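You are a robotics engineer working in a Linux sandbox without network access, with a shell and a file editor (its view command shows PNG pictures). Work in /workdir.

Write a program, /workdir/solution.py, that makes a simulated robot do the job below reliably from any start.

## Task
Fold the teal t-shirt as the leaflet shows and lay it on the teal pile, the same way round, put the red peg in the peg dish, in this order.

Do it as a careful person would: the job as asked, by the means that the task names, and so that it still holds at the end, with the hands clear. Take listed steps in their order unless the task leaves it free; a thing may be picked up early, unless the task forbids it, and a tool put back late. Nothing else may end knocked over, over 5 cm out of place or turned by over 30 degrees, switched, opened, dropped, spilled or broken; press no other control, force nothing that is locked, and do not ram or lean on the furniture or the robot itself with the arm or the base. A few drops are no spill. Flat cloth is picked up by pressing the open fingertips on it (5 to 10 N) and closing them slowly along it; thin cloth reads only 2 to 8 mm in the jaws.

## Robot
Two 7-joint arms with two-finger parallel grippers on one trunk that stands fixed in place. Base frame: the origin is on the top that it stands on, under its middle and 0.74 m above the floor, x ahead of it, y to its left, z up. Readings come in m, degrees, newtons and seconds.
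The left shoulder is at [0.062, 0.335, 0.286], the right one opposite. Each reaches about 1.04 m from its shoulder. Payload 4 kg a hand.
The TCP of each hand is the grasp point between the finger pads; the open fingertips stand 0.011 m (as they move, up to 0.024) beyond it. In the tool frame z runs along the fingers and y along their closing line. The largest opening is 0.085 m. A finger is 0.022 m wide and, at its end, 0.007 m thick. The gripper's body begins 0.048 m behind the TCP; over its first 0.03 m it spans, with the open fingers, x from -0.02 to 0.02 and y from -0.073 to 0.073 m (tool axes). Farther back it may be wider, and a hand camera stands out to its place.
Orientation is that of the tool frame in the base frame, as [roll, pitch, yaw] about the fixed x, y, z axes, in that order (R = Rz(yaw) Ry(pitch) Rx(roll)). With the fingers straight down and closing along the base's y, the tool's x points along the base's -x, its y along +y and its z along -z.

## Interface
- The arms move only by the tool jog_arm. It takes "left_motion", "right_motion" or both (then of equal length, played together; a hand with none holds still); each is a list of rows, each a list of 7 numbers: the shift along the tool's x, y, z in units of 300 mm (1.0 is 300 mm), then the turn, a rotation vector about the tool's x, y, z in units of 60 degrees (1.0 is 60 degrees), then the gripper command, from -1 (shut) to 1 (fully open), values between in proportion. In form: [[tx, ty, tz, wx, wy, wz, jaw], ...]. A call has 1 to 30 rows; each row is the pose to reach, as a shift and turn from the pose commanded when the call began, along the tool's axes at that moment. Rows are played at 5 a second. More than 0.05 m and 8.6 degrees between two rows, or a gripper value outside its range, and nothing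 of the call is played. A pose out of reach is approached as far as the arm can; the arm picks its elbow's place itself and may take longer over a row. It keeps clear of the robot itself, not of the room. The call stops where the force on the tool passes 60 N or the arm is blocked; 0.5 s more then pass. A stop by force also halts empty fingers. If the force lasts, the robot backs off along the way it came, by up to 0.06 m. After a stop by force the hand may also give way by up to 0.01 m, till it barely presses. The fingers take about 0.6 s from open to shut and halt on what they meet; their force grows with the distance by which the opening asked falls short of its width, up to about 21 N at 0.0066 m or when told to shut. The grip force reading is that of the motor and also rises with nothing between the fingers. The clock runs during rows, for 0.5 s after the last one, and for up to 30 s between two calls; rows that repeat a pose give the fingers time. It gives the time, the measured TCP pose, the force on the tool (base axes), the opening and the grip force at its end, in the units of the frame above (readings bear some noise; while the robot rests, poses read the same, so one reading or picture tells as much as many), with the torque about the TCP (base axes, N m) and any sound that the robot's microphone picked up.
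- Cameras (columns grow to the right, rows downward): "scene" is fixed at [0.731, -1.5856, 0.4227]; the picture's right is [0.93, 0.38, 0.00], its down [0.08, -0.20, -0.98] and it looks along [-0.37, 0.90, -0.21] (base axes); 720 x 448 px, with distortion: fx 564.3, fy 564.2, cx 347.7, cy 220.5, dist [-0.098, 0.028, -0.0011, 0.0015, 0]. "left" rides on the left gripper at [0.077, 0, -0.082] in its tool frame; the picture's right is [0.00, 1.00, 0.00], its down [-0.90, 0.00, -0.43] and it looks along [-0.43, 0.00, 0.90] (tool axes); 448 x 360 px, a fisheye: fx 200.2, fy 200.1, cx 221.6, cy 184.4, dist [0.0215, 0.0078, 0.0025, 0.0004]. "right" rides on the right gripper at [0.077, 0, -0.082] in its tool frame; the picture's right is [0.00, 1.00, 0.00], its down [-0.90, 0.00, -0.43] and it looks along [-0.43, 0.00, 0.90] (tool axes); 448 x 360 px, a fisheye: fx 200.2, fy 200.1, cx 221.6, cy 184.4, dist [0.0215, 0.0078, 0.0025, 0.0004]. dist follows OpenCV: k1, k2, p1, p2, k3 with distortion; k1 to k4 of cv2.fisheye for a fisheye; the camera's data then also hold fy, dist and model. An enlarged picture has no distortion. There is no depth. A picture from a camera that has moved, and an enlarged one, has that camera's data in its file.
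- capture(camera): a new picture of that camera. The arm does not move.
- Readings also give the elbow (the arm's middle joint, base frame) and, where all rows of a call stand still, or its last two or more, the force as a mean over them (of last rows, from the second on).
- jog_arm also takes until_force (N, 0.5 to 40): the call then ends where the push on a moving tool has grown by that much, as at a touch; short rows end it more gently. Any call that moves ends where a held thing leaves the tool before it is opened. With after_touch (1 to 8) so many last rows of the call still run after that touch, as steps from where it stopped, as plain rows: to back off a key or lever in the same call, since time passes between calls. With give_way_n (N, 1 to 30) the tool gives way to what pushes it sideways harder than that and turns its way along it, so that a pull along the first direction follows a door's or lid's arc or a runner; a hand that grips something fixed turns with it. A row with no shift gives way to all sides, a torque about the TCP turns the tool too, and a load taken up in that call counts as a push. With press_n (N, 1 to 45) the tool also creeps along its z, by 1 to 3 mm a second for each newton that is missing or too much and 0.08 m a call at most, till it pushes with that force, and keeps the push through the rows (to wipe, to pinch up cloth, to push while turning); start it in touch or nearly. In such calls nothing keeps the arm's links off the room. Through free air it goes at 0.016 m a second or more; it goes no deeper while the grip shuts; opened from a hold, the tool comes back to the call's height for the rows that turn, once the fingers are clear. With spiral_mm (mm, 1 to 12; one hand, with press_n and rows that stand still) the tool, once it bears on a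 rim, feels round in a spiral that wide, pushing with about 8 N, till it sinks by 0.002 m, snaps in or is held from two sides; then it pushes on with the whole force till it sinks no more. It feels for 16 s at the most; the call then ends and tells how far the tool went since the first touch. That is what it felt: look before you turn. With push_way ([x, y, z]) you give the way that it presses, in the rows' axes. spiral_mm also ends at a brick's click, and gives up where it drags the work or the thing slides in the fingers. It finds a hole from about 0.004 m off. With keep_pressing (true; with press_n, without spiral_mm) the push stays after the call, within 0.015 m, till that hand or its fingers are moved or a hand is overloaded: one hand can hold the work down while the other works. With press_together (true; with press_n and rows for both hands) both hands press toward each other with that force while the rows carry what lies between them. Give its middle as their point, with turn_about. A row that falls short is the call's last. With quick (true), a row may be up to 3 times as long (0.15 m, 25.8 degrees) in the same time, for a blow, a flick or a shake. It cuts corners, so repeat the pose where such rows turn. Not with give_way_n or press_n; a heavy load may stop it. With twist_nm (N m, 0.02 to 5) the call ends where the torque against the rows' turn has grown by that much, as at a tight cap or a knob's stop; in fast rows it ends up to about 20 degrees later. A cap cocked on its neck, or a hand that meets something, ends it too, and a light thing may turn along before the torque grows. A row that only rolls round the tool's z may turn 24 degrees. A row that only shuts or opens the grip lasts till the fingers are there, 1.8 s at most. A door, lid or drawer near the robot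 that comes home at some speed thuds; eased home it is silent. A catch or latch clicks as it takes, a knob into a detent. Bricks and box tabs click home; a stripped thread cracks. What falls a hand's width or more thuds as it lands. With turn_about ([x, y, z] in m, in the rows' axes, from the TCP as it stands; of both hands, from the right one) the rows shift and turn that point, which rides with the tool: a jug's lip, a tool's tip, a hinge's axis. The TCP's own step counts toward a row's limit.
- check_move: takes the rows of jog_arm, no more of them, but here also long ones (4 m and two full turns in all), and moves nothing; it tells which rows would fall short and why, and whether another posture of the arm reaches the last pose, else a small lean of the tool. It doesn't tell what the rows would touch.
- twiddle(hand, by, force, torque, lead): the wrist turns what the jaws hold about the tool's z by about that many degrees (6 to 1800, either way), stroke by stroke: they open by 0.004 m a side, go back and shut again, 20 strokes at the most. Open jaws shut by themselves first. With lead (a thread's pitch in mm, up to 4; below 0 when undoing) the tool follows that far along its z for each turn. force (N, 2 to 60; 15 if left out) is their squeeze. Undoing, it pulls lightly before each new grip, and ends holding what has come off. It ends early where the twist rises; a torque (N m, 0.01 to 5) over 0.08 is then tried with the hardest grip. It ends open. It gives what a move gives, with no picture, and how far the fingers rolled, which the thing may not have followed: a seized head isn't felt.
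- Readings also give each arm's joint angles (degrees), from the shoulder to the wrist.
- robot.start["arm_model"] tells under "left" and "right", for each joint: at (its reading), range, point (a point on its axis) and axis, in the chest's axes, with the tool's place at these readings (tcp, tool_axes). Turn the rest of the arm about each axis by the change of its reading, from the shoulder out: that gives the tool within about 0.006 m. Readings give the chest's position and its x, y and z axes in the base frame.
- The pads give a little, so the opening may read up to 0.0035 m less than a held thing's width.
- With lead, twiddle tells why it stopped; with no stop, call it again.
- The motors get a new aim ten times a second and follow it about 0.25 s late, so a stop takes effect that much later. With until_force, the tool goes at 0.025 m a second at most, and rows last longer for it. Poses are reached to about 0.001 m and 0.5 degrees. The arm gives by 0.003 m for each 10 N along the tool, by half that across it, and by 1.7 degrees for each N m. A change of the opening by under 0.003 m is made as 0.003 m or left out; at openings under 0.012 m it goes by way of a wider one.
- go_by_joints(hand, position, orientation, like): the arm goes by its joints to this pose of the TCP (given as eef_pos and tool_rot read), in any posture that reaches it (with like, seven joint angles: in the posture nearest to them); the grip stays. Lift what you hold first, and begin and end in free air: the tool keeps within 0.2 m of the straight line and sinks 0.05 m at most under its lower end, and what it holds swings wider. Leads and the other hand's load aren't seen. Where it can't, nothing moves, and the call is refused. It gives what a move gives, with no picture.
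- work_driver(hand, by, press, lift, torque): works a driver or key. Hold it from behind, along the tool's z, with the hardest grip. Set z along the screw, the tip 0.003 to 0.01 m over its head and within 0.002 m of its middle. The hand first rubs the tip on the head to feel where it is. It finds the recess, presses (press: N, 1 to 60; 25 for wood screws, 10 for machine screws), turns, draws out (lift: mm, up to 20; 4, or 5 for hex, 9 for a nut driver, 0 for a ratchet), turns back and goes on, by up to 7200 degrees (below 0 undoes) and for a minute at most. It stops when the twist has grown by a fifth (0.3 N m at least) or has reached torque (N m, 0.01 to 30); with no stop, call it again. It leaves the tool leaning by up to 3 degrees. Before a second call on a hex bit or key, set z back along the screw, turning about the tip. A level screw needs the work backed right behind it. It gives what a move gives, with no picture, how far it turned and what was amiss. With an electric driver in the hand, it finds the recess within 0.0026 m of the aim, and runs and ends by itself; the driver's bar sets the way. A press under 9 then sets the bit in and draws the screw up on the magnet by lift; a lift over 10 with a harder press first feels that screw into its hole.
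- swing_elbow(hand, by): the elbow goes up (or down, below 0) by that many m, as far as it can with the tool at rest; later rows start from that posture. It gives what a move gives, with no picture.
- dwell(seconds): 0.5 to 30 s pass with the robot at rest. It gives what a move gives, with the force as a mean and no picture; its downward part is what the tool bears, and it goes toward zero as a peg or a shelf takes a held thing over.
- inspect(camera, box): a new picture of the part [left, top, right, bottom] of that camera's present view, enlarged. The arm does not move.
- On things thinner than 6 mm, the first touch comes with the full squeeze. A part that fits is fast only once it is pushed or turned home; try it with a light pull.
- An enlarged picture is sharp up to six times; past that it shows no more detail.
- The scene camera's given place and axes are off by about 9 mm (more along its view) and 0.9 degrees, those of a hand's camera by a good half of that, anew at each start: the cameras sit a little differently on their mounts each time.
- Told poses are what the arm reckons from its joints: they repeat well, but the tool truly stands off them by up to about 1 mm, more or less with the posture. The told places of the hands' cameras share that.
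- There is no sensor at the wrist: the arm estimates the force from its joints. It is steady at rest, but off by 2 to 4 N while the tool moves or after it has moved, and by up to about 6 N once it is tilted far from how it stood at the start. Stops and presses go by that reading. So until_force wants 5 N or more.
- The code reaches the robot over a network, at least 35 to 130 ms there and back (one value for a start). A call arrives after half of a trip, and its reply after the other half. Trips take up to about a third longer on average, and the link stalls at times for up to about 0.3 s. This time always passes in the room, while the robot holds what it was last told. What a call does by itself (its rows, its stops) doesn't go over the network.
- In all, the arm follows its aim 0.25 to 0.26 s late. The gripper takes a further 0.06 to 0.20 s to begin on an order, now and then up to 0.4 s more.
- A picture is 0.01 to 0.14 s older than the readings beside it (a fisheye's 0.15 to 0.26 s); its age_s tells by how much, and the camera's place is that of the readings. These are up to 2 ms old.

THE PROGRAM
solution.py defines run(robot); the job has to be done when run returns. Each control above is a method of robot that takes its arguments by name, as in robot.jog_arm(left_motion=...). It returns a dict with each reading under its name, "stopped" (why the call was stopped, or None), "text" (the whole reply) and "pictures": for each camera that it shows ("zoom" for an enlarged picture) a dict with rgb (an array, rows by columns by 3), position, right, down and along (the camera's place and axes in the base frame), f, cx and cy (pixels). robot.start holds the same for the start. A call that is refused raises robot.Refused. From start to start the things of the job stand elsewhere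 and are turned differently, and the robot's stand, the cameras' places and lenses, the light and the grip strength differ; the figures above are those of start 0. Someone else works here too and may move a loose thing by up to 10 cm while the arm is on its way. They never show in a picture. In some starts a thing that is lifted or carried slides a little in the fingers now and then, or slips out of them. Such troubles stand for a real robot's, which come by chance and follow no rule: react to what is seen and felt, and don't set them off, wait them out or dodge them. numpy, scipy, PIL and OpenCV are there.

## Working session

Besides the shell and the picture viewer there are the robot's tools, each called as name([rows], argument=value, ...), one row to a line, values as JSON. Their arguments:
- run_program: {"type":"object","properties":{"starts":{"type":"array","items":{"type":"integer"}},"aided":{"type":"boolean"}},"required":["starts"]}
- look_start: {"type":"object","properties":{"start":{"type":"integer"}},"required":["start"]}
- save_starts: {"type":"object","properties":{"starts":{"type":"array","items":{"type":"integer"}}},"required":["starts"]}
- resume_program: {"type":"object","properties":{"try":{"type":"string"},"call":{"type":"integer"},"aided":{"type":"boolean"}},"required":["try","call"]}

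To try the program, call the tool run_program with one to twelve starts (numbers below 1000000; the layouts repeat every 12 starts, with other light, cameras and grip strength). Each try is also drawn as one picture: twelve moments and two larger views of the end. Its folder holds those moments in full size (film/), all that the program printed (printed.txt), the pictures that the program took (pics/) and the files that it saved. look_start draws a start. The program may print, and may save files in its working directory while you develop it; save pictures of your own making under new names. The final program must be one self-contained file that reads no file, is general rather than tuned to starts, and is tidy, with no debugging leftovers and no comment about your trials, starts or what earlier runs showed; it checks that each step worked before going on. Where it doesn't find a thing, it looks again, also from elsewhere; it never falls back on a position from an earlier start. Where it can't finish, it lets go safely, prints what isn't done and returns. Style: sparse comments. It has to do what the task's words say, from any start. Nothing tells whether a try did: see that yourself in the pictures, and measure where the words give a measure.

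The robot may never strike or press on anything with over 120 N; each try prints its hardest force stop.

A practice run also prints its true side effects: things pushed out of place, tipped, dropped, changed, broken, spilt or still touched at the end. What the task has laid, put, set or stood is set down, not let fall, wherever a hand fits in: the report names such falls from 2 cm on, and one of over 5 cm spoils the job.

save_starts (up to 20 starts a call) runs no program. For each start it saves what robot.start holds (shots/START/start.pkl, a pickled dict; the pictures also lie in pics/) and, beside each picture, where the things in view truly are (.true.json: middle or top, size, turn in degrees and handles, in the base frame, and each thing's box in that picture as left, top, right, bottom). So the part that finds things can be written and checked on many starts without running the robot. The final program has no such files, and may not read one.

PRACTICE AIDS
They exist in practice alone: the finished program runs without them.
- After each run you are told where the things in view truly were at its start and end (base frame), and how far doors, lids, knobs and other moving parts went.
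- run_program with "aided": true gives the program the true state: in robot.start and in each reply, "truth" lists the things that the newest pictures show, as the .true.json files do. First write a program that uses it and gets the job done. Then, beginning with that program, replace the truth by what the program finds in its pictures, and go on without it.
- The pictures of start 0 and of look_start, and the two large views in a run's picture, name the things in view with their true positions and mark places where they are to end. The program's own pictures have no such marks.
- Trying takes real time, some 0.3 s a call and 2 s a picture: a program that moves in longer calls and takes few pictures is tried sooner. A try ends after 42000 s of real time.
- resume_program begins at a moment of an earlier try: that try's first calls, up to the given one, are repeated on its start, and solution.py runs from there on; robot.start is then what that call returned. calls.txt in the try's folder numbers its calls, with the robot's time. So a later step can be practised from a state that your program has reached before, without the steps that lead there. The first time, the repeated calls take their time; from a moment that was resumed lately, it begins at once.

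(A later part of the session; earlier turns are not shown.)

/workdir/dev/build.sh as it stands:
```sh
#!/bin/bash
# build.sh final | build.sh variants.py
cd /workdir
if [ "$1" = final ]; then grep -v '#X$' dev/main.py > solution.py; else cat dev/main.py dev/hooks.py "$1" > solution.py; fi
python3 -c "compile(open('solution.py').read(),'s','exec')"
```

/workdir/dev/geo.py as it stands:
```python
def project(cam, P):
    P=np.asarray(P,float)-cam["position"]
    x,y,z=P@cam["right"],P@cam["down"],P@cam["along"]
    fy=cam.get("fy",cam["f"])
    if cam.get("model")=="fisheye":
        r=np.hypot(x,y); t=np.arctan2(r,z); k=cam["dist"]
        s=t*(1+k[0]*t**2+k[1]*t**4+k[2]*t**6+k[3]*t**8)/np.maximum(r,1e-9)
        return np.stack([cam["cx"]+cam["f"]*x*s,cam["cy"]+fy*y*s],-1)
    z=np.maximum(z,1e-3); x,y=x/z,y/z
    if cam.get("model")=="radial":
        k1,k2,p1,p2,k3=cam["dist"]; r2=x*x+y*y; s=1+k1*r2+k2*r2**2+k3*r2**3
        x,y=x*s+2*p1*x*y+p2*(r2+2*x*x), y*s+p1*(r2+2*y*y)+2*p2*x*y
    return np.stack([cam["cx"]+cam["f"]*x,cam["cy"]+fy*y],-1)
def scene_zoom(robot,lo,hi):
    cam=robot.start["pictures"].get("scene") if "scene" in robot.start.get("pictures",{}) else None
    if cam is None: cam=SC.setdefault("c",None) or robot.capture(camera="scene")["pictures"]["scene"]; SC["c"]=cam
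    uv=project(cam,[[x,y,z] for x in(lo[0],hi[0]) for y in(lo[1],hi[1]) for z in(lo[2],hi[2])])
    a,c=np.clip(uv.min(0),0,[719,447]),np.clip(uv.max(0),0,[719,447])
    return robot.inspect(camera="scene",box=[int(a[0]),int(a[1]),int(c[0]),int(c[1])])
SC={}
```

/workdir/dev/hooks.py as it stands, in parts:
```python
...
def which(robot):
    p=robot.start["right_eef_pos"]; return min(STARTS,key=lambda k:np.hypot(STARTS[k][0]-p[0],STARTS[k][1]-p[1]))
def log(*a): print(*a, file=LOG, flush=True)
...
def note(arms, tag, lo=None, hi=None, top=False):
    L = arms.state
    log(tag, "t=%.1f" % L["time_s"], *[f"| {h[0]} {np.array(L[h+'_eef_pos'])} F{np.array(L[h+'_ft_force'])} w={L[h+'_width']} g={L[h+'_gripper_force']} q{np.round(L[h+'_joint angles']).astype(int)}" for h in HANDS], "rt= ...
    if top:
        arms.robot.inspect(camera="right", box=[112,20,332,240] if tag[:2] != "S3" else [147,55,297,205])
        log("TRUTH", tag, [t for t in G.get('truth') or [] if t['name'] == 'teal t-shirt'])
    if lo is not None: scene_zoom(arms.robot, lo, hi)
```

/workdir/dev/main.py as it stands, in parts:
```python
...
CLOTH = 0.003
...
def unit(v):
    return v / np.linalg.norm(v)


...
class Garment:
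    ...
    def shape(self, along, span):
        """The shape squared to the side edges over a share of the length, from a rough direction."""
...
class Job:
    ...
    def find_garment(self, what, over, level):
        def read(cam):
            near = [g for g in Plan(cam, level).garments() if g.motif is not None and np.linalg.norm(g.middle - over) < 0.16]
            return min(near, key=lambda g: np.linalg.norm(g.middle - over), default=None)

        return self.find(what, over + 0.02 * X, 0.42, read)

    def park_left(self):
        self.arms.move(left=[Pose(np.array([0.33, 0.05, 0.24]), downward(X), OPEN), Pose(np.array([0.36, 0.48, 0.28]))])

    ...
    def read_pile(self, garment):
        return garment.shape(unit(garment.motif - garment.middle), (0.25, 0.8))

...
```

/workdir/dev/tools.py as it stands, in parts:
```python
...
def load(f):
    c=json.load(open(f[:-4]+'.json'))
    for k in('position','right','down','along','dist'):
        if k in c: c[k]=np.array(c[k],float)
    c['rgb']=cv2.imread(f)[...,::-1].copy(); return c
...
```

```bash
cd /workdir/dev; sed -n 328,358p main.py; cat ../runs/009_start3/log.txt | cut -c1-330
```

```text
        return self.find(what, over + 0.02 * X, 0.42, read)

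    def park_left(self):
        self.arms.move(left=[Pose(np.array([0.33, 0.05, 0.24]), downward(X), OPEN), Pose(np.array([0.36, 0.48, 0.28]))])

    def survey(self):
        """Finds shirt and pile and, from several views of them, how the right camera sits on its mount."""
        self.arms.move(left=[Pose(np.array([0.42, 0.25, 0.3]), downward(-Y)), Pose(np.array([0.36, 0.48, 0.28]), downward(X))],
                       right=[Pose(np.array([0.45, -0.33, 0.33])), Pose(np.array([0.43, -0.28, 0.36]))])
        views = [self.look((0.36, -0.28), 0.45, -X)]
        self.arms.state = self.robot.go_by_joints(hand="right", **ELBOW_OUT)
        views += [self.look(over, height) for over, height in (((0.42, 0.14), 0.42), ((0.4, -0.08), 0.34), ((0.39, -0.29), 0.45))]
        sights = []
        for cam in views:
            for garment in Plan(cam, CLOTH).garments():
                if garment.motif is None:
                    continue
                marks = {"shirt" if garment.area > 0.09 else "pile": garment.motif}
                if "shirt" in marks and np.linalg.norm((garment.middle - cam["position"])[:2]) < 0.12:
                    shape = garment.shape(unit(garment.middle - garment.motif), (0.5, 0.93))
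                    marks.update(neck=shape.neck, hem=shape.neck + shape.along * shape.length)
                sights += [(cam, name, place + CLOTH * Z) for name, place in marks.items()]
        if not {"shirt", "pile"} <= {name for _, name, _ in sights}:
            raise Unfinished("could not find a spread shirt and a pile, both print up")
        self.mount, marks = calibrate(sights)
        self.pile_top = marks["pile"][2]
        self.pile = self.read_pile(min(Plan(remount(views[1], self.mount), self.pile_top - 0.005).garments(), key=lambda g: np.linalg.norm(g.middle - marks["pile"])))
        log("mount", self.mount, marks, self.pile)  #X
        return marks["shirt"] * (X + Y) + 0.05 * X

    def read_pile(self, garment):
3 {'w': 0.05, 'press': 10, 'uL': 0.06, 'drag': 0.03, 'one': False, 'w3': 0.08, 'press3': 10, 'arc': 0, 'tilt3': 28} 15
posture t=13.7 | l [0.3195 0.15   0.3264] [-179.9  -10.    -0.2] F[1.8 0.3 0.2] w=0.0852 g=0.0 el[0.03 0.35 0.7 ] q[ 30  -4 -10 108   6  69 -42] | r [ 0.4996 -0.25    0.1994] [179.9   0.1   0.2] F[-0.9 -0.3  1.8] w=0.0852 g=0.0 el[ 0.3  -0.48  0.59] q[-30  44 -70  94  43  74 -48] rt=38
survey t=15.5 | l [0.3195 0.1499 0.3263] [-179.9  -10.    -0.1] F[1.7 0.3 0.1] w=0.0852 g=0.1 el[0.04 0.35 0.7 ] q[ 30  -4 -10 108   6  69 -42] | r [ 0.3282 -0.2799  0.3553] [-179.9  -10.4   -0.5] F[3.  1.6 1.6] w=0.0852 g=0.2 el[ 0.07 -0.52  0.66] q[ -81   28 -127  108   30   83  -51] rt=43
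down t=19.9 | l [ 0.2171 -0.1764  0.0236] [179.7  -0.1  -2.4] F[1.2 1.6 3.2] w=0.05 g=0.4 el[0.2  0.04 0.56] q[ 65  50 -12  88  13  43 -81] | r [ 0.5394 -0.1876  0.0235] [-180.    -0.1   -2. ] F[ 0.8 -0.7  5.7] w=0.05 g=0.6 el[ 0.41 -0.42  0.5 ] q[-13  60 -54  94  57  57 -62] rt=71
shut t=22.9 | l [ 0.219  -0.2003  0.0265] [179.9  -0.1  -2.1] F[ 1.4  3.3 11.4] w=0.006 g=3.2 el[0.2  0.03 0.55] q[ 67  52 -12  83  13  47 -81] | r [ 0.5376 -0.2091  0.0268] [-179.6    0.1   -2.1] F[1.5 3.5 9.1] w=0.0068 g=6.8 el[ 0.4  -0.44  0.51] q[-16  59 -54  95  56  56 -60] rt=232
SHORT left 0.0066 0.5 
SHORT right 0.0051 0.5 
S1 up t=25.0 | l [ 0.2094 -0.2844  0.1679] [172.8   0.4   0. ] F[ 1.4  0.7 -1.4] w=0.0052 g=1.7 el[0.18 0.05 0.58] q[ 69  46 -14  64   9  64 -81] | r [ 0.5319 -0.2877  0.1707] [172.2  -0.1  -0.4] F[-0.2 -0.6  1.2] w=0.0064 g=6.1 el[ 0.33 -0.46  0.59] q[-24  45 -60  91  47  75 -47] rt=333
S1 mid t=28.1 | l [ 0.2107 -0.1852  0.0663] [164.9  -0.3   0. ] F[1.  1.1 0.7] w=0.004 g=21.2 el[0.19 0.09 0.61] q[ 62  40 -13 102  10  24 -80] | r [ 0.5334 -0.1841  0.0664] [164.9   0.   -0.1] F[0.4 0.6 1.1] w=0.006 g=5.1 el[ 0.41 -0.35  0.52] q[ -1  57 -50  87  56  73 -65] rt=454
S1 low t=29.4 | l [ 0.2097 -0.1141  0.0398] [165.1   0.1   0. ] F[ 1.  -0.9  1.1] w=0.004 g=21.1 el[0.2  0.11 0.62] q[ 58  38 -13 116  10  13 -78] | r [ 0.5341 -0.1144  0.0391] [164.9   0.1   0.3] F[-0.3  0.   2.1] w=0.006 g=5.7 el[ 0.43 -0.29  0.49] q[  8  62 -49  80  56  74 -68] rt=503
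S1 off t=31.6 | l [ 0.21   -0.0779  0.1133] [176.8  -0.2   0. ] F[0.7 1.4 0.3] w=0.0236 g=0.0 el[0.17 0.15 0.65] q[ 60  30 -13 108   9  40 -77] | r [ 0.5346 -0.0791  0.1139] [177.3   0.1  -0.1] F[ 0.8 -0.3  0.9] w=0.0252 g=0.2 el[ 0.4  -0.33  0.53] q[  1  56 -57  80  49  72 -64] rt=554
look t=34.4 | l [0.3209 0.0983 0.2497] [-179.8    0.3   -0.1] F[-0.1 -0.8 -0.5] w=0.0848 g=0.1 el[0.12 0.3  0.7 ] q[ 32  10 -12 107   2  64 -44] | r [ 0.318  -0.2152  0.3255] [179.7 -10.4   0.1] F[ 1.2 -0.6  2.7] w=0.0848 g=0.1 el[ 0.11 -0.48  0.68] q[ -67   23 -121  112   29   76  -61] rt=562
{'name': 'teal t-shirt', 'centre': [0.356, -0.222, 0.004], 'corners': [[0.589, -0.357, 0.002], [0.58, -0.098, 0.002], [0.163, -0.107, 0.016], [0.244, -0.447, 0.002]], 'top_z': 0.022, 'own_corners': [[0.589, -0.357, 0.002], [0.583, -0.157, 0.001], [0.248, -0.237, 0.002], [0.244, -0.447, 0.002]], 'lies_open': 0.81, 'neck': [0.155,
down t=39.2 | l [ 0.2161 -0.2885  0.0234] [179.8   0.    0.4] F[-0.3  0.4  4.1] w=0.0504 g=1.2 el[ 0.18 -0.02  0.49] q[ 71  61 -10  60  10  60 -82] | r [ 0.535  -0.2848  0.0235] [-179.9    0.4    0.6] F[ 0.5 -0.8  6.5] w=0.0508 g=0.2 el[ 0.38 -0.51  0.49] q[-28  62 -59  98  61  59 -54] rt=586
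SHORT left 0.0046 0.7 
shut t=42.2 | l [ 0.2161 -0.268   0.0262] [179.4  -0.4   0.7] F[ 0.3 -3.   9.7] w=0.0064 g=4.3 el[ 0.18 -0.    0.51] q[ 71  58 -10  67  11  56 -83] | r [ 0.5364 -0.262   0.0264] [179.6  -0.4   0.5] F[ 1.6 -3.1 10.8] w=0.0052 g=5.4 el[ 0.39 -0.49  0.5 ] q[-24  61 -58  98  61  58 -57] rt=694
SHORT left 0.006 0.8 
S2 up t=44.9 | l [ 0.2122 -0.1162  0.1691] [-179.2    0.1    0.7] F[ 1.1 -0.1 -0.3] w=0.006 g=3.0 el[0.16 0.14 0.65] q[ 63  31 -13  92   8  58 -79] | r [ 0.5355 -0.1239  0.1708] [-159.6    0.4    0.6] F[ 0.  -0.6  1.4] w=0.0052 g=4.7 el[ 0.37 -0.49  0.52] q[-26  57 -76  90  43  62 -51] rt=787
S2 mid t=47.1 | l [ 0.2128 -0.2202  0.0665] [-179.8   -0.1    0.2] F[1.9 1.7 0.2] w=0.006 g=3.3 el[0.18 0.03 0.56] q[ 69  50 -10  77  10  54 -82] | r [ 0.5377 -0.2326  0.0621] [-139.7   -0.1    0.3] F[ 0.  -0.8  2.6] w=0.0052 g=5.2 el[ 0.32 -0.65  0.36] q[-49  80 -78  96  46  52 -28] rt=862
S2 low t=48.4 | l [ 0.2142 -0.2927  0.0398] [-179.9    0.4    0.7] F[ 2.4  0.9 -0.7] w=0.006 g=3.2 el[ 0.18 -0.02  0.49] q[ 72  61 -10  58   9  63 -82] | r [ 0.5385 -0.3055  0.0341] [-140.2   -0.1    0.8] F[ 1.8 -0.5  2.1] w=0.0052 g=4.5 el[ 0.29 -0.68  0.33] q[-56  84 -78  92  46  59 -19] rt=912
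S2 off t=51.1 | l [ 0.2137 -0.3339  0.1147] [179.7  -0.1   0.7] F[-0.1  0.2  0.6] w=0.0236 g=0.0 el[ 0.17 -0.03  0.48] q[ 74  62  -9  39   8  79 -81] | r [ 0.5383 -0.3332  0.1125] [-172.1    0.     0.4] F[-1.3  1.8  2.9] w=0.0244 g=0.1 el[ 0.32 -0.58  0.51] q[-43  59 -72  94  52  67 -39] rt=958
look t=55.1 | l [0.3205 0.1002 0.2503] [-180.    -0.3   -0.4] F[ 0.3  0.6 -0.8] w=0.0848 g=0.1 el[0.12 0.3  0.7 ] q[ 32   9 -11 108   2  63 -43] | r [ 0.3188 -0.1953  0.3274] [180.   -9.9   0. ] F[ 1.1 -0.6  2.5] w=0.0852 g=0.1 el[ 0.13 -0.47  0.68] q[ -60   23 -117  110   30   77  -64] rt=968
{'name': 'teal t-shirt', 'centre': [0.358, -0.216, 0.006], 'corners': [[0.587, -0.311, 0.002], [0.581, -0.114, 0.01], [0.173, -0.119, 0.009], [0.169, -0.31, 0.014]], 'top_z': 0.022, 'own_corners': [[0.588, -0.252, 0.002], [0.584, -0.17, 0.001], [0.248, -0.25, 0.001], [0.247, -0.172, 0.005]], 'lies_open': 0.56, 'neck': [0.16, -0.
down t=60.0 | l [ 0.3813 -0.1638  0.0216] [179.9  21.8  90.6] F[1.2 0.4 0.2] w=0.08 g=0.3 el[0.28 0.1  0.56] q[  48   48   -3   96  -33   21 -110] | r [ 0.3825 -0.2835  0.0222] [179.7  22.2 -89.5] F[ 1.5 -0.9  3. ] w=0.0804 g=0.2 el[ 0.28 -0.55  0.56] q[ -44   49  -45  127   32   21 -110] rt=999
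SHORT left 0.0058 1.0 
shut t=64.2 | l [ 0.3454 -0.1647  0.0298] [179.2  22.7  90.4] F[4.4 0.1 9.7] w=0.0088 g=9.5 el[0.26 0.1  0.58] q[  50   46   -5  102  -35   16 -111] | r [ 0.3451 -0.2866  0.0301] [-179.4   21.5  -89.5] F[ 4.5 -0.2 11.7] w=0.0092 g=21.0 el[ 0.26 -0.55  0.59] q[ -45   45  -43  135   32   15 -110] rt=1189
SHORT left 0.0076 0.9 
half t=65.8 | l [ 0.3387 -0.1594  0.1149] [-179.3   21.5   90.4] F[-0.2 -0.2 -0.2] w=0.0084 g=9.0 el[0.2  0.13 0.63] q[  56   36    4   99  -31   31 -118] | r [ 0.341  -0.2889  0.1198] [179.6  22.4 -89.4] F[0.7 1.  1.3] w=0.0084 g=20.9 el[ 0.17 -0.56  0.62] q[ -61   37  -65  130   20   35 -104] rt=1281
up t=67.7 | l [ 0.3414 -0.1609  0.2619] [-179.9   21.8   90.8] F[-0.6 -0.2 -1.2] w=0.0084 g=8.3 el[0.15 0.18 0.67] q[  60   25   11   87  -23   53 -130] | r [ 0.3417 -0.2885  0.2622] [179.9  21.9 -89.8] F[ 0.9 -1.3  1.6] w=0.0084 g=20.2 el[ 0.07 -0.51  0.67] q[ -83   26  -91  116    5   62 -100] rt=1361
there t=71.5 | l [0.2905 0.2411 0.2649] [-168.1   21.7   99.2] F[ 0.7 -0.8 -0.8] w=0.0084 g=8.6 el[0.07 0.33 0.71] q[ 22   0  30 120 -23  73 -80] | r [0.3005 0.1134 0.2649] [168.3  21.6 -89.4] F[ 0.2 -1.   1.9] w=0.0084 g=20.1 el[ 0.28 -0.29  0.64] q[  13   34  -56   90    8   57 -151] rt=1681
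lay1 t=74.4 | l [0.3965 0.2501 0.1908] [-150.    19.4  105.6] F[0.2 0.7 0. ] w=0.008 g=8.6 el[0.29 0.28 0.63] q[ 13  34  29  99 -32  86 -72] | r [0.4064 0.1243 0.1919] [150.1  19.3 -95.5] F[-0.4 -1.8  1.3] w=0.008 g=19.4 el[ 0.41 -0.25  0.51] q[  14   58  -52   63    8   76 -142] rt=2040
lay2 t=76.7 | l [0.5067 0.2605 0.089 ] [-150.2   19.3  105.9] F[0.3 0.8 0.7] w=0.008 g=8.8 el[0.4  0.29 0.53] q[  8  54  27  79 -39  87 -72] | r [0.5172 0.1316 0.0888] [150.1  19.4 -95.9] F[0.9 0.7 2.2] w=0.008 g=19.5 el[ 0.45 -0.19  0.39] q[  20   76  -47   34   12   87 -132] rt=2303
off t=79.8 | l [0.5079 0.2595 0.173 ] [-174.2   21.8   97.3] F[1.  0.6 0. ] w=0.0396 g=0.1 el[0.28 0.28 0.64] q[ 13  33  29  97 -39  69 -64] | r [0.5205 0.1338 0.1724] [173.9  21.7 -87.2] F[0.5 0.8 3.3] w=0.04 g=0.1 el[ 0.4  -0.24  0.52] q[  16   56  -47   60   19   64 -136] rt=2359
[{'name': 'teal t-shirt', 'centre': [0.433, 0.195, 0.053], 'corners': [[0.539, 0.113, 0.059], [0.519, 0.304, 0.046], [0.328, 0.302, 0.052], [0.353, 0.07, 0.05]], 'top_z': 0.083, 'own_corners': [[0.345, 0.117, 0.046], [0.333, 0.247, 0.054], [0.382, 0.181, 0.047], [0.368, 0.204, 0.05]], 'lies_open': 0.32, 'neck': [0.317, 0.184, 0.
```

View /workdir/start0/pics/000_scene.png

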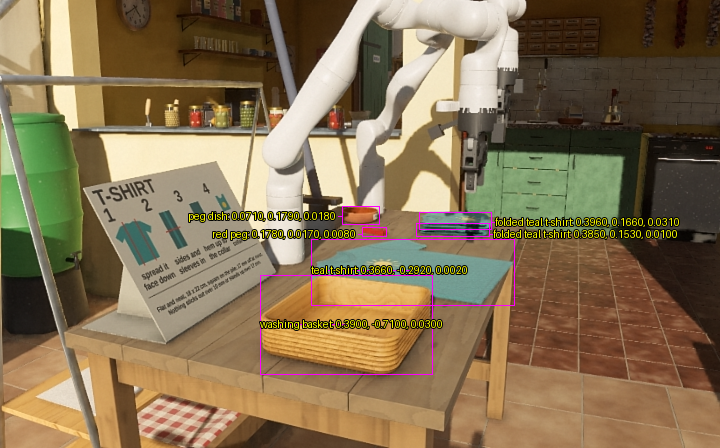

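```bash
cd /workdir/dev; cat > v6.py <<'EOF'
PAT = False
def variant(robot, job):
    k = which(robot); log(k)
    def no_sides(around):
        shirt = job.find_garment("the shirt", around, CLOTH)
        flat = shirt.shape(unit(shirt.middle - shirt.motif), (0.5, 0.93))
        log("flat", flat); log("TRUTH", G.get('truth'))
    def no_pile(around):
        job.park_left()
        job.stack = job.find_garment("the pile", job.pile.neck + job.pile.along * 0.1, job.pile_top - 0.005)
        log("pile", job.read_pile(job.stack)); note(job.arms, "pile")
    job.fold_sides, job.fold_onto_pile = no_sides, no_pile
EOF
./build.sh dev/v6.py; cat tools.py | head -60; python3 - <<'EOF'
import pickle
s=pickle.load(open('/workdir/shots/0/start.pkl','rb'))
print(s.keys()); print({k:(v if k!='rgb' else v.shape) for k,v in s['pictures']['right'].items()})
for k in range(12):
    s=pickle.load(open(f'/workdir/shots/{k}/start.pkl','rb')); print(k,s['left_eef_pos'],s['left_tool_rot'],s['left_joint angles'],s['right_eef_pos'],s['right_tool_rot'],s['right_joint angles'])
print(s['arm_model']['left']['range'])
EOF
```

```text
import json,cv2,numpy as np,glob,os
exec(open('/workdir/dev/geo.py').read())
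def load(f):
    c=json.load(open(f[:-4]+'.json'))
    for k in('position','right','down','along','dist'):
        if k in c: c[k]=np.array(c[k],float)
    c['rgb']=cv2.imread(f)[...,::-1].copy(); return c
def ortho(cam,x0=0.05,x1=0.68,y0=-0.62,y1=0.35,res=0.001,z=0.003,grid=True):
    X,Y=np.meshgrid(np.arange(x0,x1,res),np.arange(y0,y1,res),indexing='ij')
    uv=project(cam,np.stack([X,Y,X*0+z],-1)).astype(np.float32)
    im=cv2.remap(cam['rgb'],uv[...,0],uv[...,1],cv2.INTER_CUBIC)[...,::-1].copy()
    if grid:
        o=im.copy()
        for x in np.arange(np.ceil(x0*20)/20,x1,0.05):
            r=int(round((x-x0)/res)); cv2.line(o,(0,r),(im.shape[1],r),(0,0,0),1); cv2.putText(im,'%.2f'%x,(0,r),0,0.35,(0,0,255),1)
        for y in np.arange(np.ceil(y0*20)/20,y1,0.05):
            r=int(round((y-y0)/res)); cv2.line(o,(r,0),(r,im.shape[0]),(0,0,0),1); cv2.putText(im,'%.2f'%y,(r,10),0,0.35,(0,0,255),1)
        im=cv2.addWeighted(im,0.8,o,0.2,0)
    return im
dict_keys(['stopped', 'text', 'time_s', 'left_eef_pos', 'left_tool_rot', 'left_ft_force', 'left_moment', 'left_width', 'left_gripper_force', 'left_joint angles', 'left_elbow', 'right_eef_pos', 'right_tool_rot', 'right_ft_force', 'right_moment', 'right_width', 'right_gripper_force', 'right_joint angles', 'right_elbow', 'chest position', 'chest axes', 'pictures', 'arm_model'])
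{'position': array([ 0.4759, -0.4527,  0.3242]), 'right': array([ 2.1e-03,  1.0e+00, -9.0e-04]), 'down': array([ 0.9029, -0.0016,  0.43  ]), 'along': array([ 0.43  , -0.0017, -0.9029]), 'f': 200.2, 'cx': 221.6, 'cy': 184.4, 'fy': 200.1, 'dist': array([0.0215, 0.0078, 0.0025, 0.0004]), 'model': 'fisheye', 'age_s': 0.168, 'rgb': (360, 448, 3)}
0 [0.5434, 0.0207, 0.3388] [180.0, 0.0, 180.0] [24.2, 40.0, -22.1, 45.0, 14.1, 96.9, 140.3] [0.5525, -0.4526, 0.2427] [180.0, 0.0, -180.0] [14.9, 36.0, 51.3, 79.7, -28.0, 77.5, -143.0]
1 [0.5421, 0.0261, 0.3282] [-179.9, 0.0, 179.8] [24.7, 38.7, -18.1, 48.8, 11.2, 93.8, 141.9] [0.5148, -0.4035, 0.3054] [-180.0, 0.0, 180.0] [28.7, 29.7, 62.9, 81.7, -26.3, 84.4, -146.3]
2 [0.3751, 0.0257, 0.2639] [180.0, 0.0, 180.0] [40.4, 20.0, -4.8, 90.1, 1.7, 69.9, 134.6] [0.5148, -0.4431, 0.2366] [-180.0, 0.0, 179.8] [17.6, 30.6, 50.3, 88.9, -24.3, 72.0, -143.8]
3 [0.5433, -0.011, 0.3324] [180.0, 0.0, 180.0] [32.2, 42.1, -8.2, 40.4, 5.6, 97.8, 142.4] [0.4609, -0.48, 0.3303] [-180.0, 0.0, 180.0] [15.4, 20.3, 52.3, 84.2, -16.1, 83.2, -143.0]
4 [0.5391, -0.069, 0.3179] [180.0, 0.0, -180.0] [40.7, 48.5, 4.0, 30.0, -3.0, 101.6, 141.4] [0.464, -0.5935, 0.2944] [-180.0, 0.0, -180.0] [-14.2, 25.9, 30.5, 78.2, -13.0, 79.4, -135.5]
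5 [0.457, 0.0556, 0.2515] [-180.0, 0.1, 180.0] [20.3, 28.0, -22.5, 82.4, 10.9, 71.7, 136.1] [0.4527, -0.4945, 0.2398] [-180.0, 0.0, 180.0] [9.1, 23.2, 45.3, 96.5, -17.6, 67.7, -139.4]
6 [0.3693, 0.0725, 0.3382] [-180.0, 0.0, 180.0] [26.3, 13.5, -17.2, 85.8, 4.0, 81.2, 136.3] [0.4871, -0.3086, 0.2827] [180.0, 0.1, 180.0] [-37.7, 30.7, -64.6, 88.5, 28.0, 78.6, 150.6]
7 [0.4584, 0.0337, 0.2581] [-180.0, 0.0, 180.0] [34.2, 27.8, -3.7, 79.0, 1.8, 73.2, 142.0] [0.438, -0.3941, 0.2876] [-180.0, 0.1, 179.9] [31.4, 15.0, 52.9, 98.3, -12.5, 72.9, -155.9]
8 [0.5413, -0.0503, 0.3256] [-180.0, 0.1, -180.0] [35.7, 46.7, -9.0, 32.7, 6.7, 100.8, 139.4] [0.4603, -0.4141, 0.269] [180.0, 0.0, 180.0] [38.7, 31.1, 79.2, 96.6, -31.2, 78.8, -134.5]
9 [0.5422, -0.0285, 0.3324] [180.0, 0.0, 180.0] [33.6, 44.2, -9.2, 36.4, 6.5, 99.7, 140.8] [0.4677, -0.4002, 0.2535] [180.0, 0.0, 180.0] [39.7, 32.8, 78.4, 97.7, -33.0, 77.2, -135.2]
10 [0.5431, -0.0176, 0.3035] [179.9, 0.0, 180.0] [31.2, 42.6, -11.8, 45.1, 8.0, 92.9, 140.4] [0.4885, -0.474, 0.2624] [180.0, 0.0, 180.0] [14.6, 26.8, 50.9, 89.1, -21.3, 74.3, -140.9]
11 [0.5432, -0.0199, 0.3065] [180.0, 0.0, 180.0] [35.2, 42.2, -1.5, 44.4, 1.1, 93.3, 143.7] [0.4245, -0.4613, 0.2763] [-180.0, 0.0, -179.9] [24.0, 17.6, 58.1, 99.2, -15.7, 71.9, -142.1]
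[[-175.0, 175.0], [-126.0, 126.0], [-175.0, 175.0], [2.0, 145.0], [-175.0, 175.0], [-117.0, 117.0], [-175.0, 175.0]]
```

```bash
cd /workdir/dev; sed -n 1,200p e4.py | head -80
```

```text
DRY=DRYVAL
def cam_pose(c,yaw,tilt=10):
    R=ori(yaw); R=lean(R,R.apply([1,0,0]),tilt)
    return np.array(c)-R.apply([0.077,0,-0.082]),R,0.085
def shot(b,robot,h):
    r=robot.capture(camera=h); b.T=r.get("truth"); return r["pictures"][h]
def thing(b,name):
    return [t for t in b.T if t["name"]==name]
def pinch2(b,G,press=7,base=0.003):
    """G: hand -> (point, R, w, shift)"""
    base+=DRY
    b.go(**{h:[at(g[0]+Z*(base+0.04),g[1],g[2]),at(g[0]+Z*(base+0.008+edge_drop(g[1])),g[1],g[2]),at(g[0]+Z*(base-0.002+edge_drop(g[1])),g[1],g[2])] for h,g in G.items()},step=0.045,turn=8.4)
    b.show("down")
    n=int(np.ceil(max(g[2] for g in G.values())/0.005)); P={}
    for h,(p,R,w,sh) in G.items():
        p0=b.pose(h)[0]; P[h]=[]
        for i in range(n+2):
            t=min(1,(i+1)/n); q=at(p+sh*t,R,w*(1-t))[0]; q[2]=p0[2]+0.85*(tip(w*(1-t))-tip(w))*abs(R.apply(Z)[2])
            P[h].append((q,R,w*(1-t)))
    b.play(P,**({} if DRY else {"press_n":press})); b.show("shut")
def side(b,robot,N,u,sgn,V,dest,tilts,tag):
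    """dest: (N,u) of the shirt afterwards"""
    w=V["w"]; v=np.cross(Z,u)*sgn; U={"left":V["uL"],"right":0.38}; vc=0.094
    pinch2(b,{h:(N+u*U[h]+v*vc,ori(ang(u)+180),w,-v*w/2) for h in U},press=V["press"])
    N2,u2=dest; v2=np.cross(Z,u2)*sgn
    S={h:N+u*U[h]+v*(vc-w/2) for h in U}; E={h:N2+u2*(U[h]+(0.002 if h=="right" else -0.002))+v2*(vc-w/2) for h in U}
    R2=ori(ang(u2)+180); H=0.158-w/2; zz=Z*DRY
    def P(h,s,z,k=1,ww=0): return at(E[h]+v2*s+Z*z+zz,lean(R2,-v2,tilts[h]*k),ww)
    back=-(H+0.035) if sgn>0 else -(H+0.012+V["drag"])
    top=H+0.018
    def up(h,f):
        t=E[h]+v2*back; a=f*np.pi/2
        k=(1-np.cos(a))*0.5+0.5*f if sgn<0 else f
        return at(S[h]+(t-S[h])*k+Z*(0.004+(top-0.004)*(np.sin(a)*0.5+0.5*f))+zz,lean(ori(ang(u)*(1-f)+ang(u2)*f+180),-v2,tilts[h]*0.5*f))
    b.go(**{h:[up(h,f) for f in(0.1,0.25,0.4,0.55,0.7,0.85,1)] for h in U},step=0.04,turn=8.4); b.show(tag+" up"); zoom(robot,hi=(0.6,-0.03,0.2))
    W=[(back+0.02,H-0.003,0.7),(back+0.045,H-0.02,0.9),(back*0.55,0.062,1),(back*0.42,0.044,1)]
    b.go(**{h:[P(h,*x) for x in W] for h in U},step=0.03,turn=8.4); b.show(tag+" mid"); zoom(robot,hi=(0.6,-0.03,0.08))
    W=[(back*0.28,0.03,1),(back*0.14,0.02,1),(0,0.016,1)]
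    b.go(**{h:[P(h,*x) for x in W] for h in U},step=0.03,turn=8.4); b.show(tag+" low"); zoom(robot,hi=(0.6,-0.03,0.05))
    W=[(0.002,0.018,1,0.012),(0.004,0.019,1,0.022),(0.008,0.02,1,0.024),(0.025,0.022,0.8,0.024),(0.045,0.024,0.6,0.024),(0.055,0.05,0.4,0.024),(0.04,0.09,0.2,0.024)]
    b.go(**{h:[P(h,*x) for x in W] for h in U},step=0.045,turn=8.4); b.show(tag+" off")
def look(b,robot,y):
    b.go(left=[([0.3,0.0,0.2],ori(180),0.085),([0.32,0.1,0.25],None)],right=[([0.48,y,0.25],None,0.085),cam_pose([0.38,y,0.42],180)],step=0.048,turn=8.4); b.show("look")
    shot(b,robot,"right"); robot.inspect(camera="right",box=[112,20,332,240]); zoom(robot,hi=(0.6,-0.03,0.03))
def middle(b,robot,N,u,V,pile):
    v=np.cross(Z,u); w=V["w3"]; c=N+u*0.222
    H={"left":(0.0,0,90)} if V["one"] else {"left":(0.055,22,270),"right":(-0.055,-22,90)}
    def O(h,d,tilt=0):
        n=np.cross(Z,d); return lean(lean(ori(ang(d)+H[h][2]),-n,H[h][1]),-d,tilt)
    def P(h,p,d,tilt=0,ww=0): return at(p+np.cross(Z,d)*H[h][0]+Z*DRY,O(h,d,tilt),ww)
    if V["one"]: b.go(left=(c+v*0.15+Z*0.15,O("left",u)),right=([0.42,-0.45,0.3],ori(180)),step=0.048,turn=8.4)
    else: b.go(left=(c+v*0.13+Z*0.13,O("left",u)),right=(c-v*0.13+Z*0.13,O("right",u)),step=0.048,turn=8.4)
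    pinch2(b,{h:(c+v*H[h][0],O(h,u),w,-u*w/2) for h in H},press=V["press3"],base=0.005 if V["one"] else 0.008); zoom(robot,hi=(0.6,-0.03,0.06))
    s=c-u*w/2; L=0.222-w/2; k=V["arc"]
    b.go(**{h:[P(h,s-u*k*z+Z*z,u) for z in(0.02,0.06,0.10)] for h in H},step=0.03); b.show("half"); zoom(robot,hi=(0.6,-0.03,0.15))
    b.go(**{h:[P(h,s-u*k*min(z,0.15)+Z*z,u) for z in(0.15,0.20,0.24)] for h in H},step=0.035); b.show("up"); zoom(robot,hi=(0.5,-0.03,0.28))
    pc=np.array(pile["centre"]); top=pile["foot_top_z"][1]; d=rz(pile["yaw"]-90).apply([1,0,0]); e=pc+d*(0.113-w/2); e[2]=top
    th=V["tilt3"]
    b.go(**{h:[P(h,e-d*(L+0.03)+Z*(L+0.02),d,th*0.4)] for h in H},step=0.035,turn=8.4); b.show("there"); zoom(robot,(0.2,0,0),(0.6,0.33,0.28))
    W=[(-L-0.015,L-0.008,0.6),(-L+0.02,L-0.018,0.8),(-0.11,0.13,1)]
    b.go(**{h:[P(h,e+d*a+Z*z,d,th*f) for a,z,f in W] for h in H},step=0.025,turn=8.4); b.show("lay1"); zoom(robot,(0.25,0,0),(0.6,0.33,0.2))
    W=[(-0.07,0.09,1),(-0.035,0.055,1),(-0.012,0.035,1),(0,0.028,1)]
    b.go(**{h:[P(h,e+d*a+Z*z,d,th*f) for a,z,f in W] for h in H},step=0.025,turn=8.4); b.show("lay2"); zoom(robot,(0.25,0,0),(0.6,0.33,0.12))
    W=[(0.002,0.03,1,0.025),(0.004,0.031,1,0.038),(0.008,0.032,1,0.04),(0.03,0.036,0.8,0.04),(0.055,0.04,0.55,0.04),(0.07,0.06,0.35,0.04),(0.06,0.10,0.15,0.04)]
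    if not V["one"]: W=W[:3]+[(0.02,0.045,0.8,0.04),(0.02,0.075,0.5,0.04),(0.01,0.11,0.2,0.04)]
    b.go(**{h:[P(h,e+d*a+Z*z,d,th*f,ww) for a,z,f,ww in W] for h in H},step=0.045,turn=8.4); b.show("off")
    b.go(left=cam_pose([pc[0],pc[1],0.33],H["left"][2]+ang(d)),right=([0.45,-0.3,0.25],None),step=0.048,turn=8.4)
    shot(b,robot,"left"); robot.inspect(camera="left",box=[122,30,322,230]); zoom(robot,(pc[0]-0.14,pc[1]-0.13,0),(pc[0]+0.14,pc[1]+0.13,0.09))
def run(robot):
    b=Bot(robot); k=which(robot); b.T=robot.start["truth"]
    V=dict(w=[0.05,0.065,0.08][k%3],press=[7,10][k//3%2],uL=[0.06,0.12][k//6],drag=[0.0,0.03][k%2],one=k%4<2,w3=0.08,press3=10,arc=[0,0.7][k//2%2] if k%4<2 else 0,tilt3=40 if k%4<2 else 28)
    V["arc"]=[0,0.8][k%2] if V["one"] else 0; t1=[35,15][k//2%2]
    print(k,V,t1,file=LOG)
    b.go(left=cam_pose([0.33,0.15,0.42],0),right=cam_pose([0.36,-0.28,0.45],0),step=0.048,turn=8.4); shot(b,robot,"left"); shot(b,robot,"right")
    b.go(left=[([0.36,0.15,0.33],ori(90)),cam_pose([0.38,0.15,0.42],180)],step=0.048,turn=8.4); shot(b,robot,"left")
    b.last=robot.go_by_joints(hand="right",position=[0.5,-0.25,0.2],orientation=[180,0,0],like=[-31,46,-74,94,46,76,-51]); b.show("posture")
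    b.go(right=cam_pose([0.39,-0.28,0.45],180),step=0.048,turn=8.4); b.show("survey")
    shot(b,robot,"right")
    pile=max(thing(b,"folded teal t-shirt"),key=lambda t:t["centre"][2])
    b.last["truth"]=b.T; N,u,v=frame(b)
```

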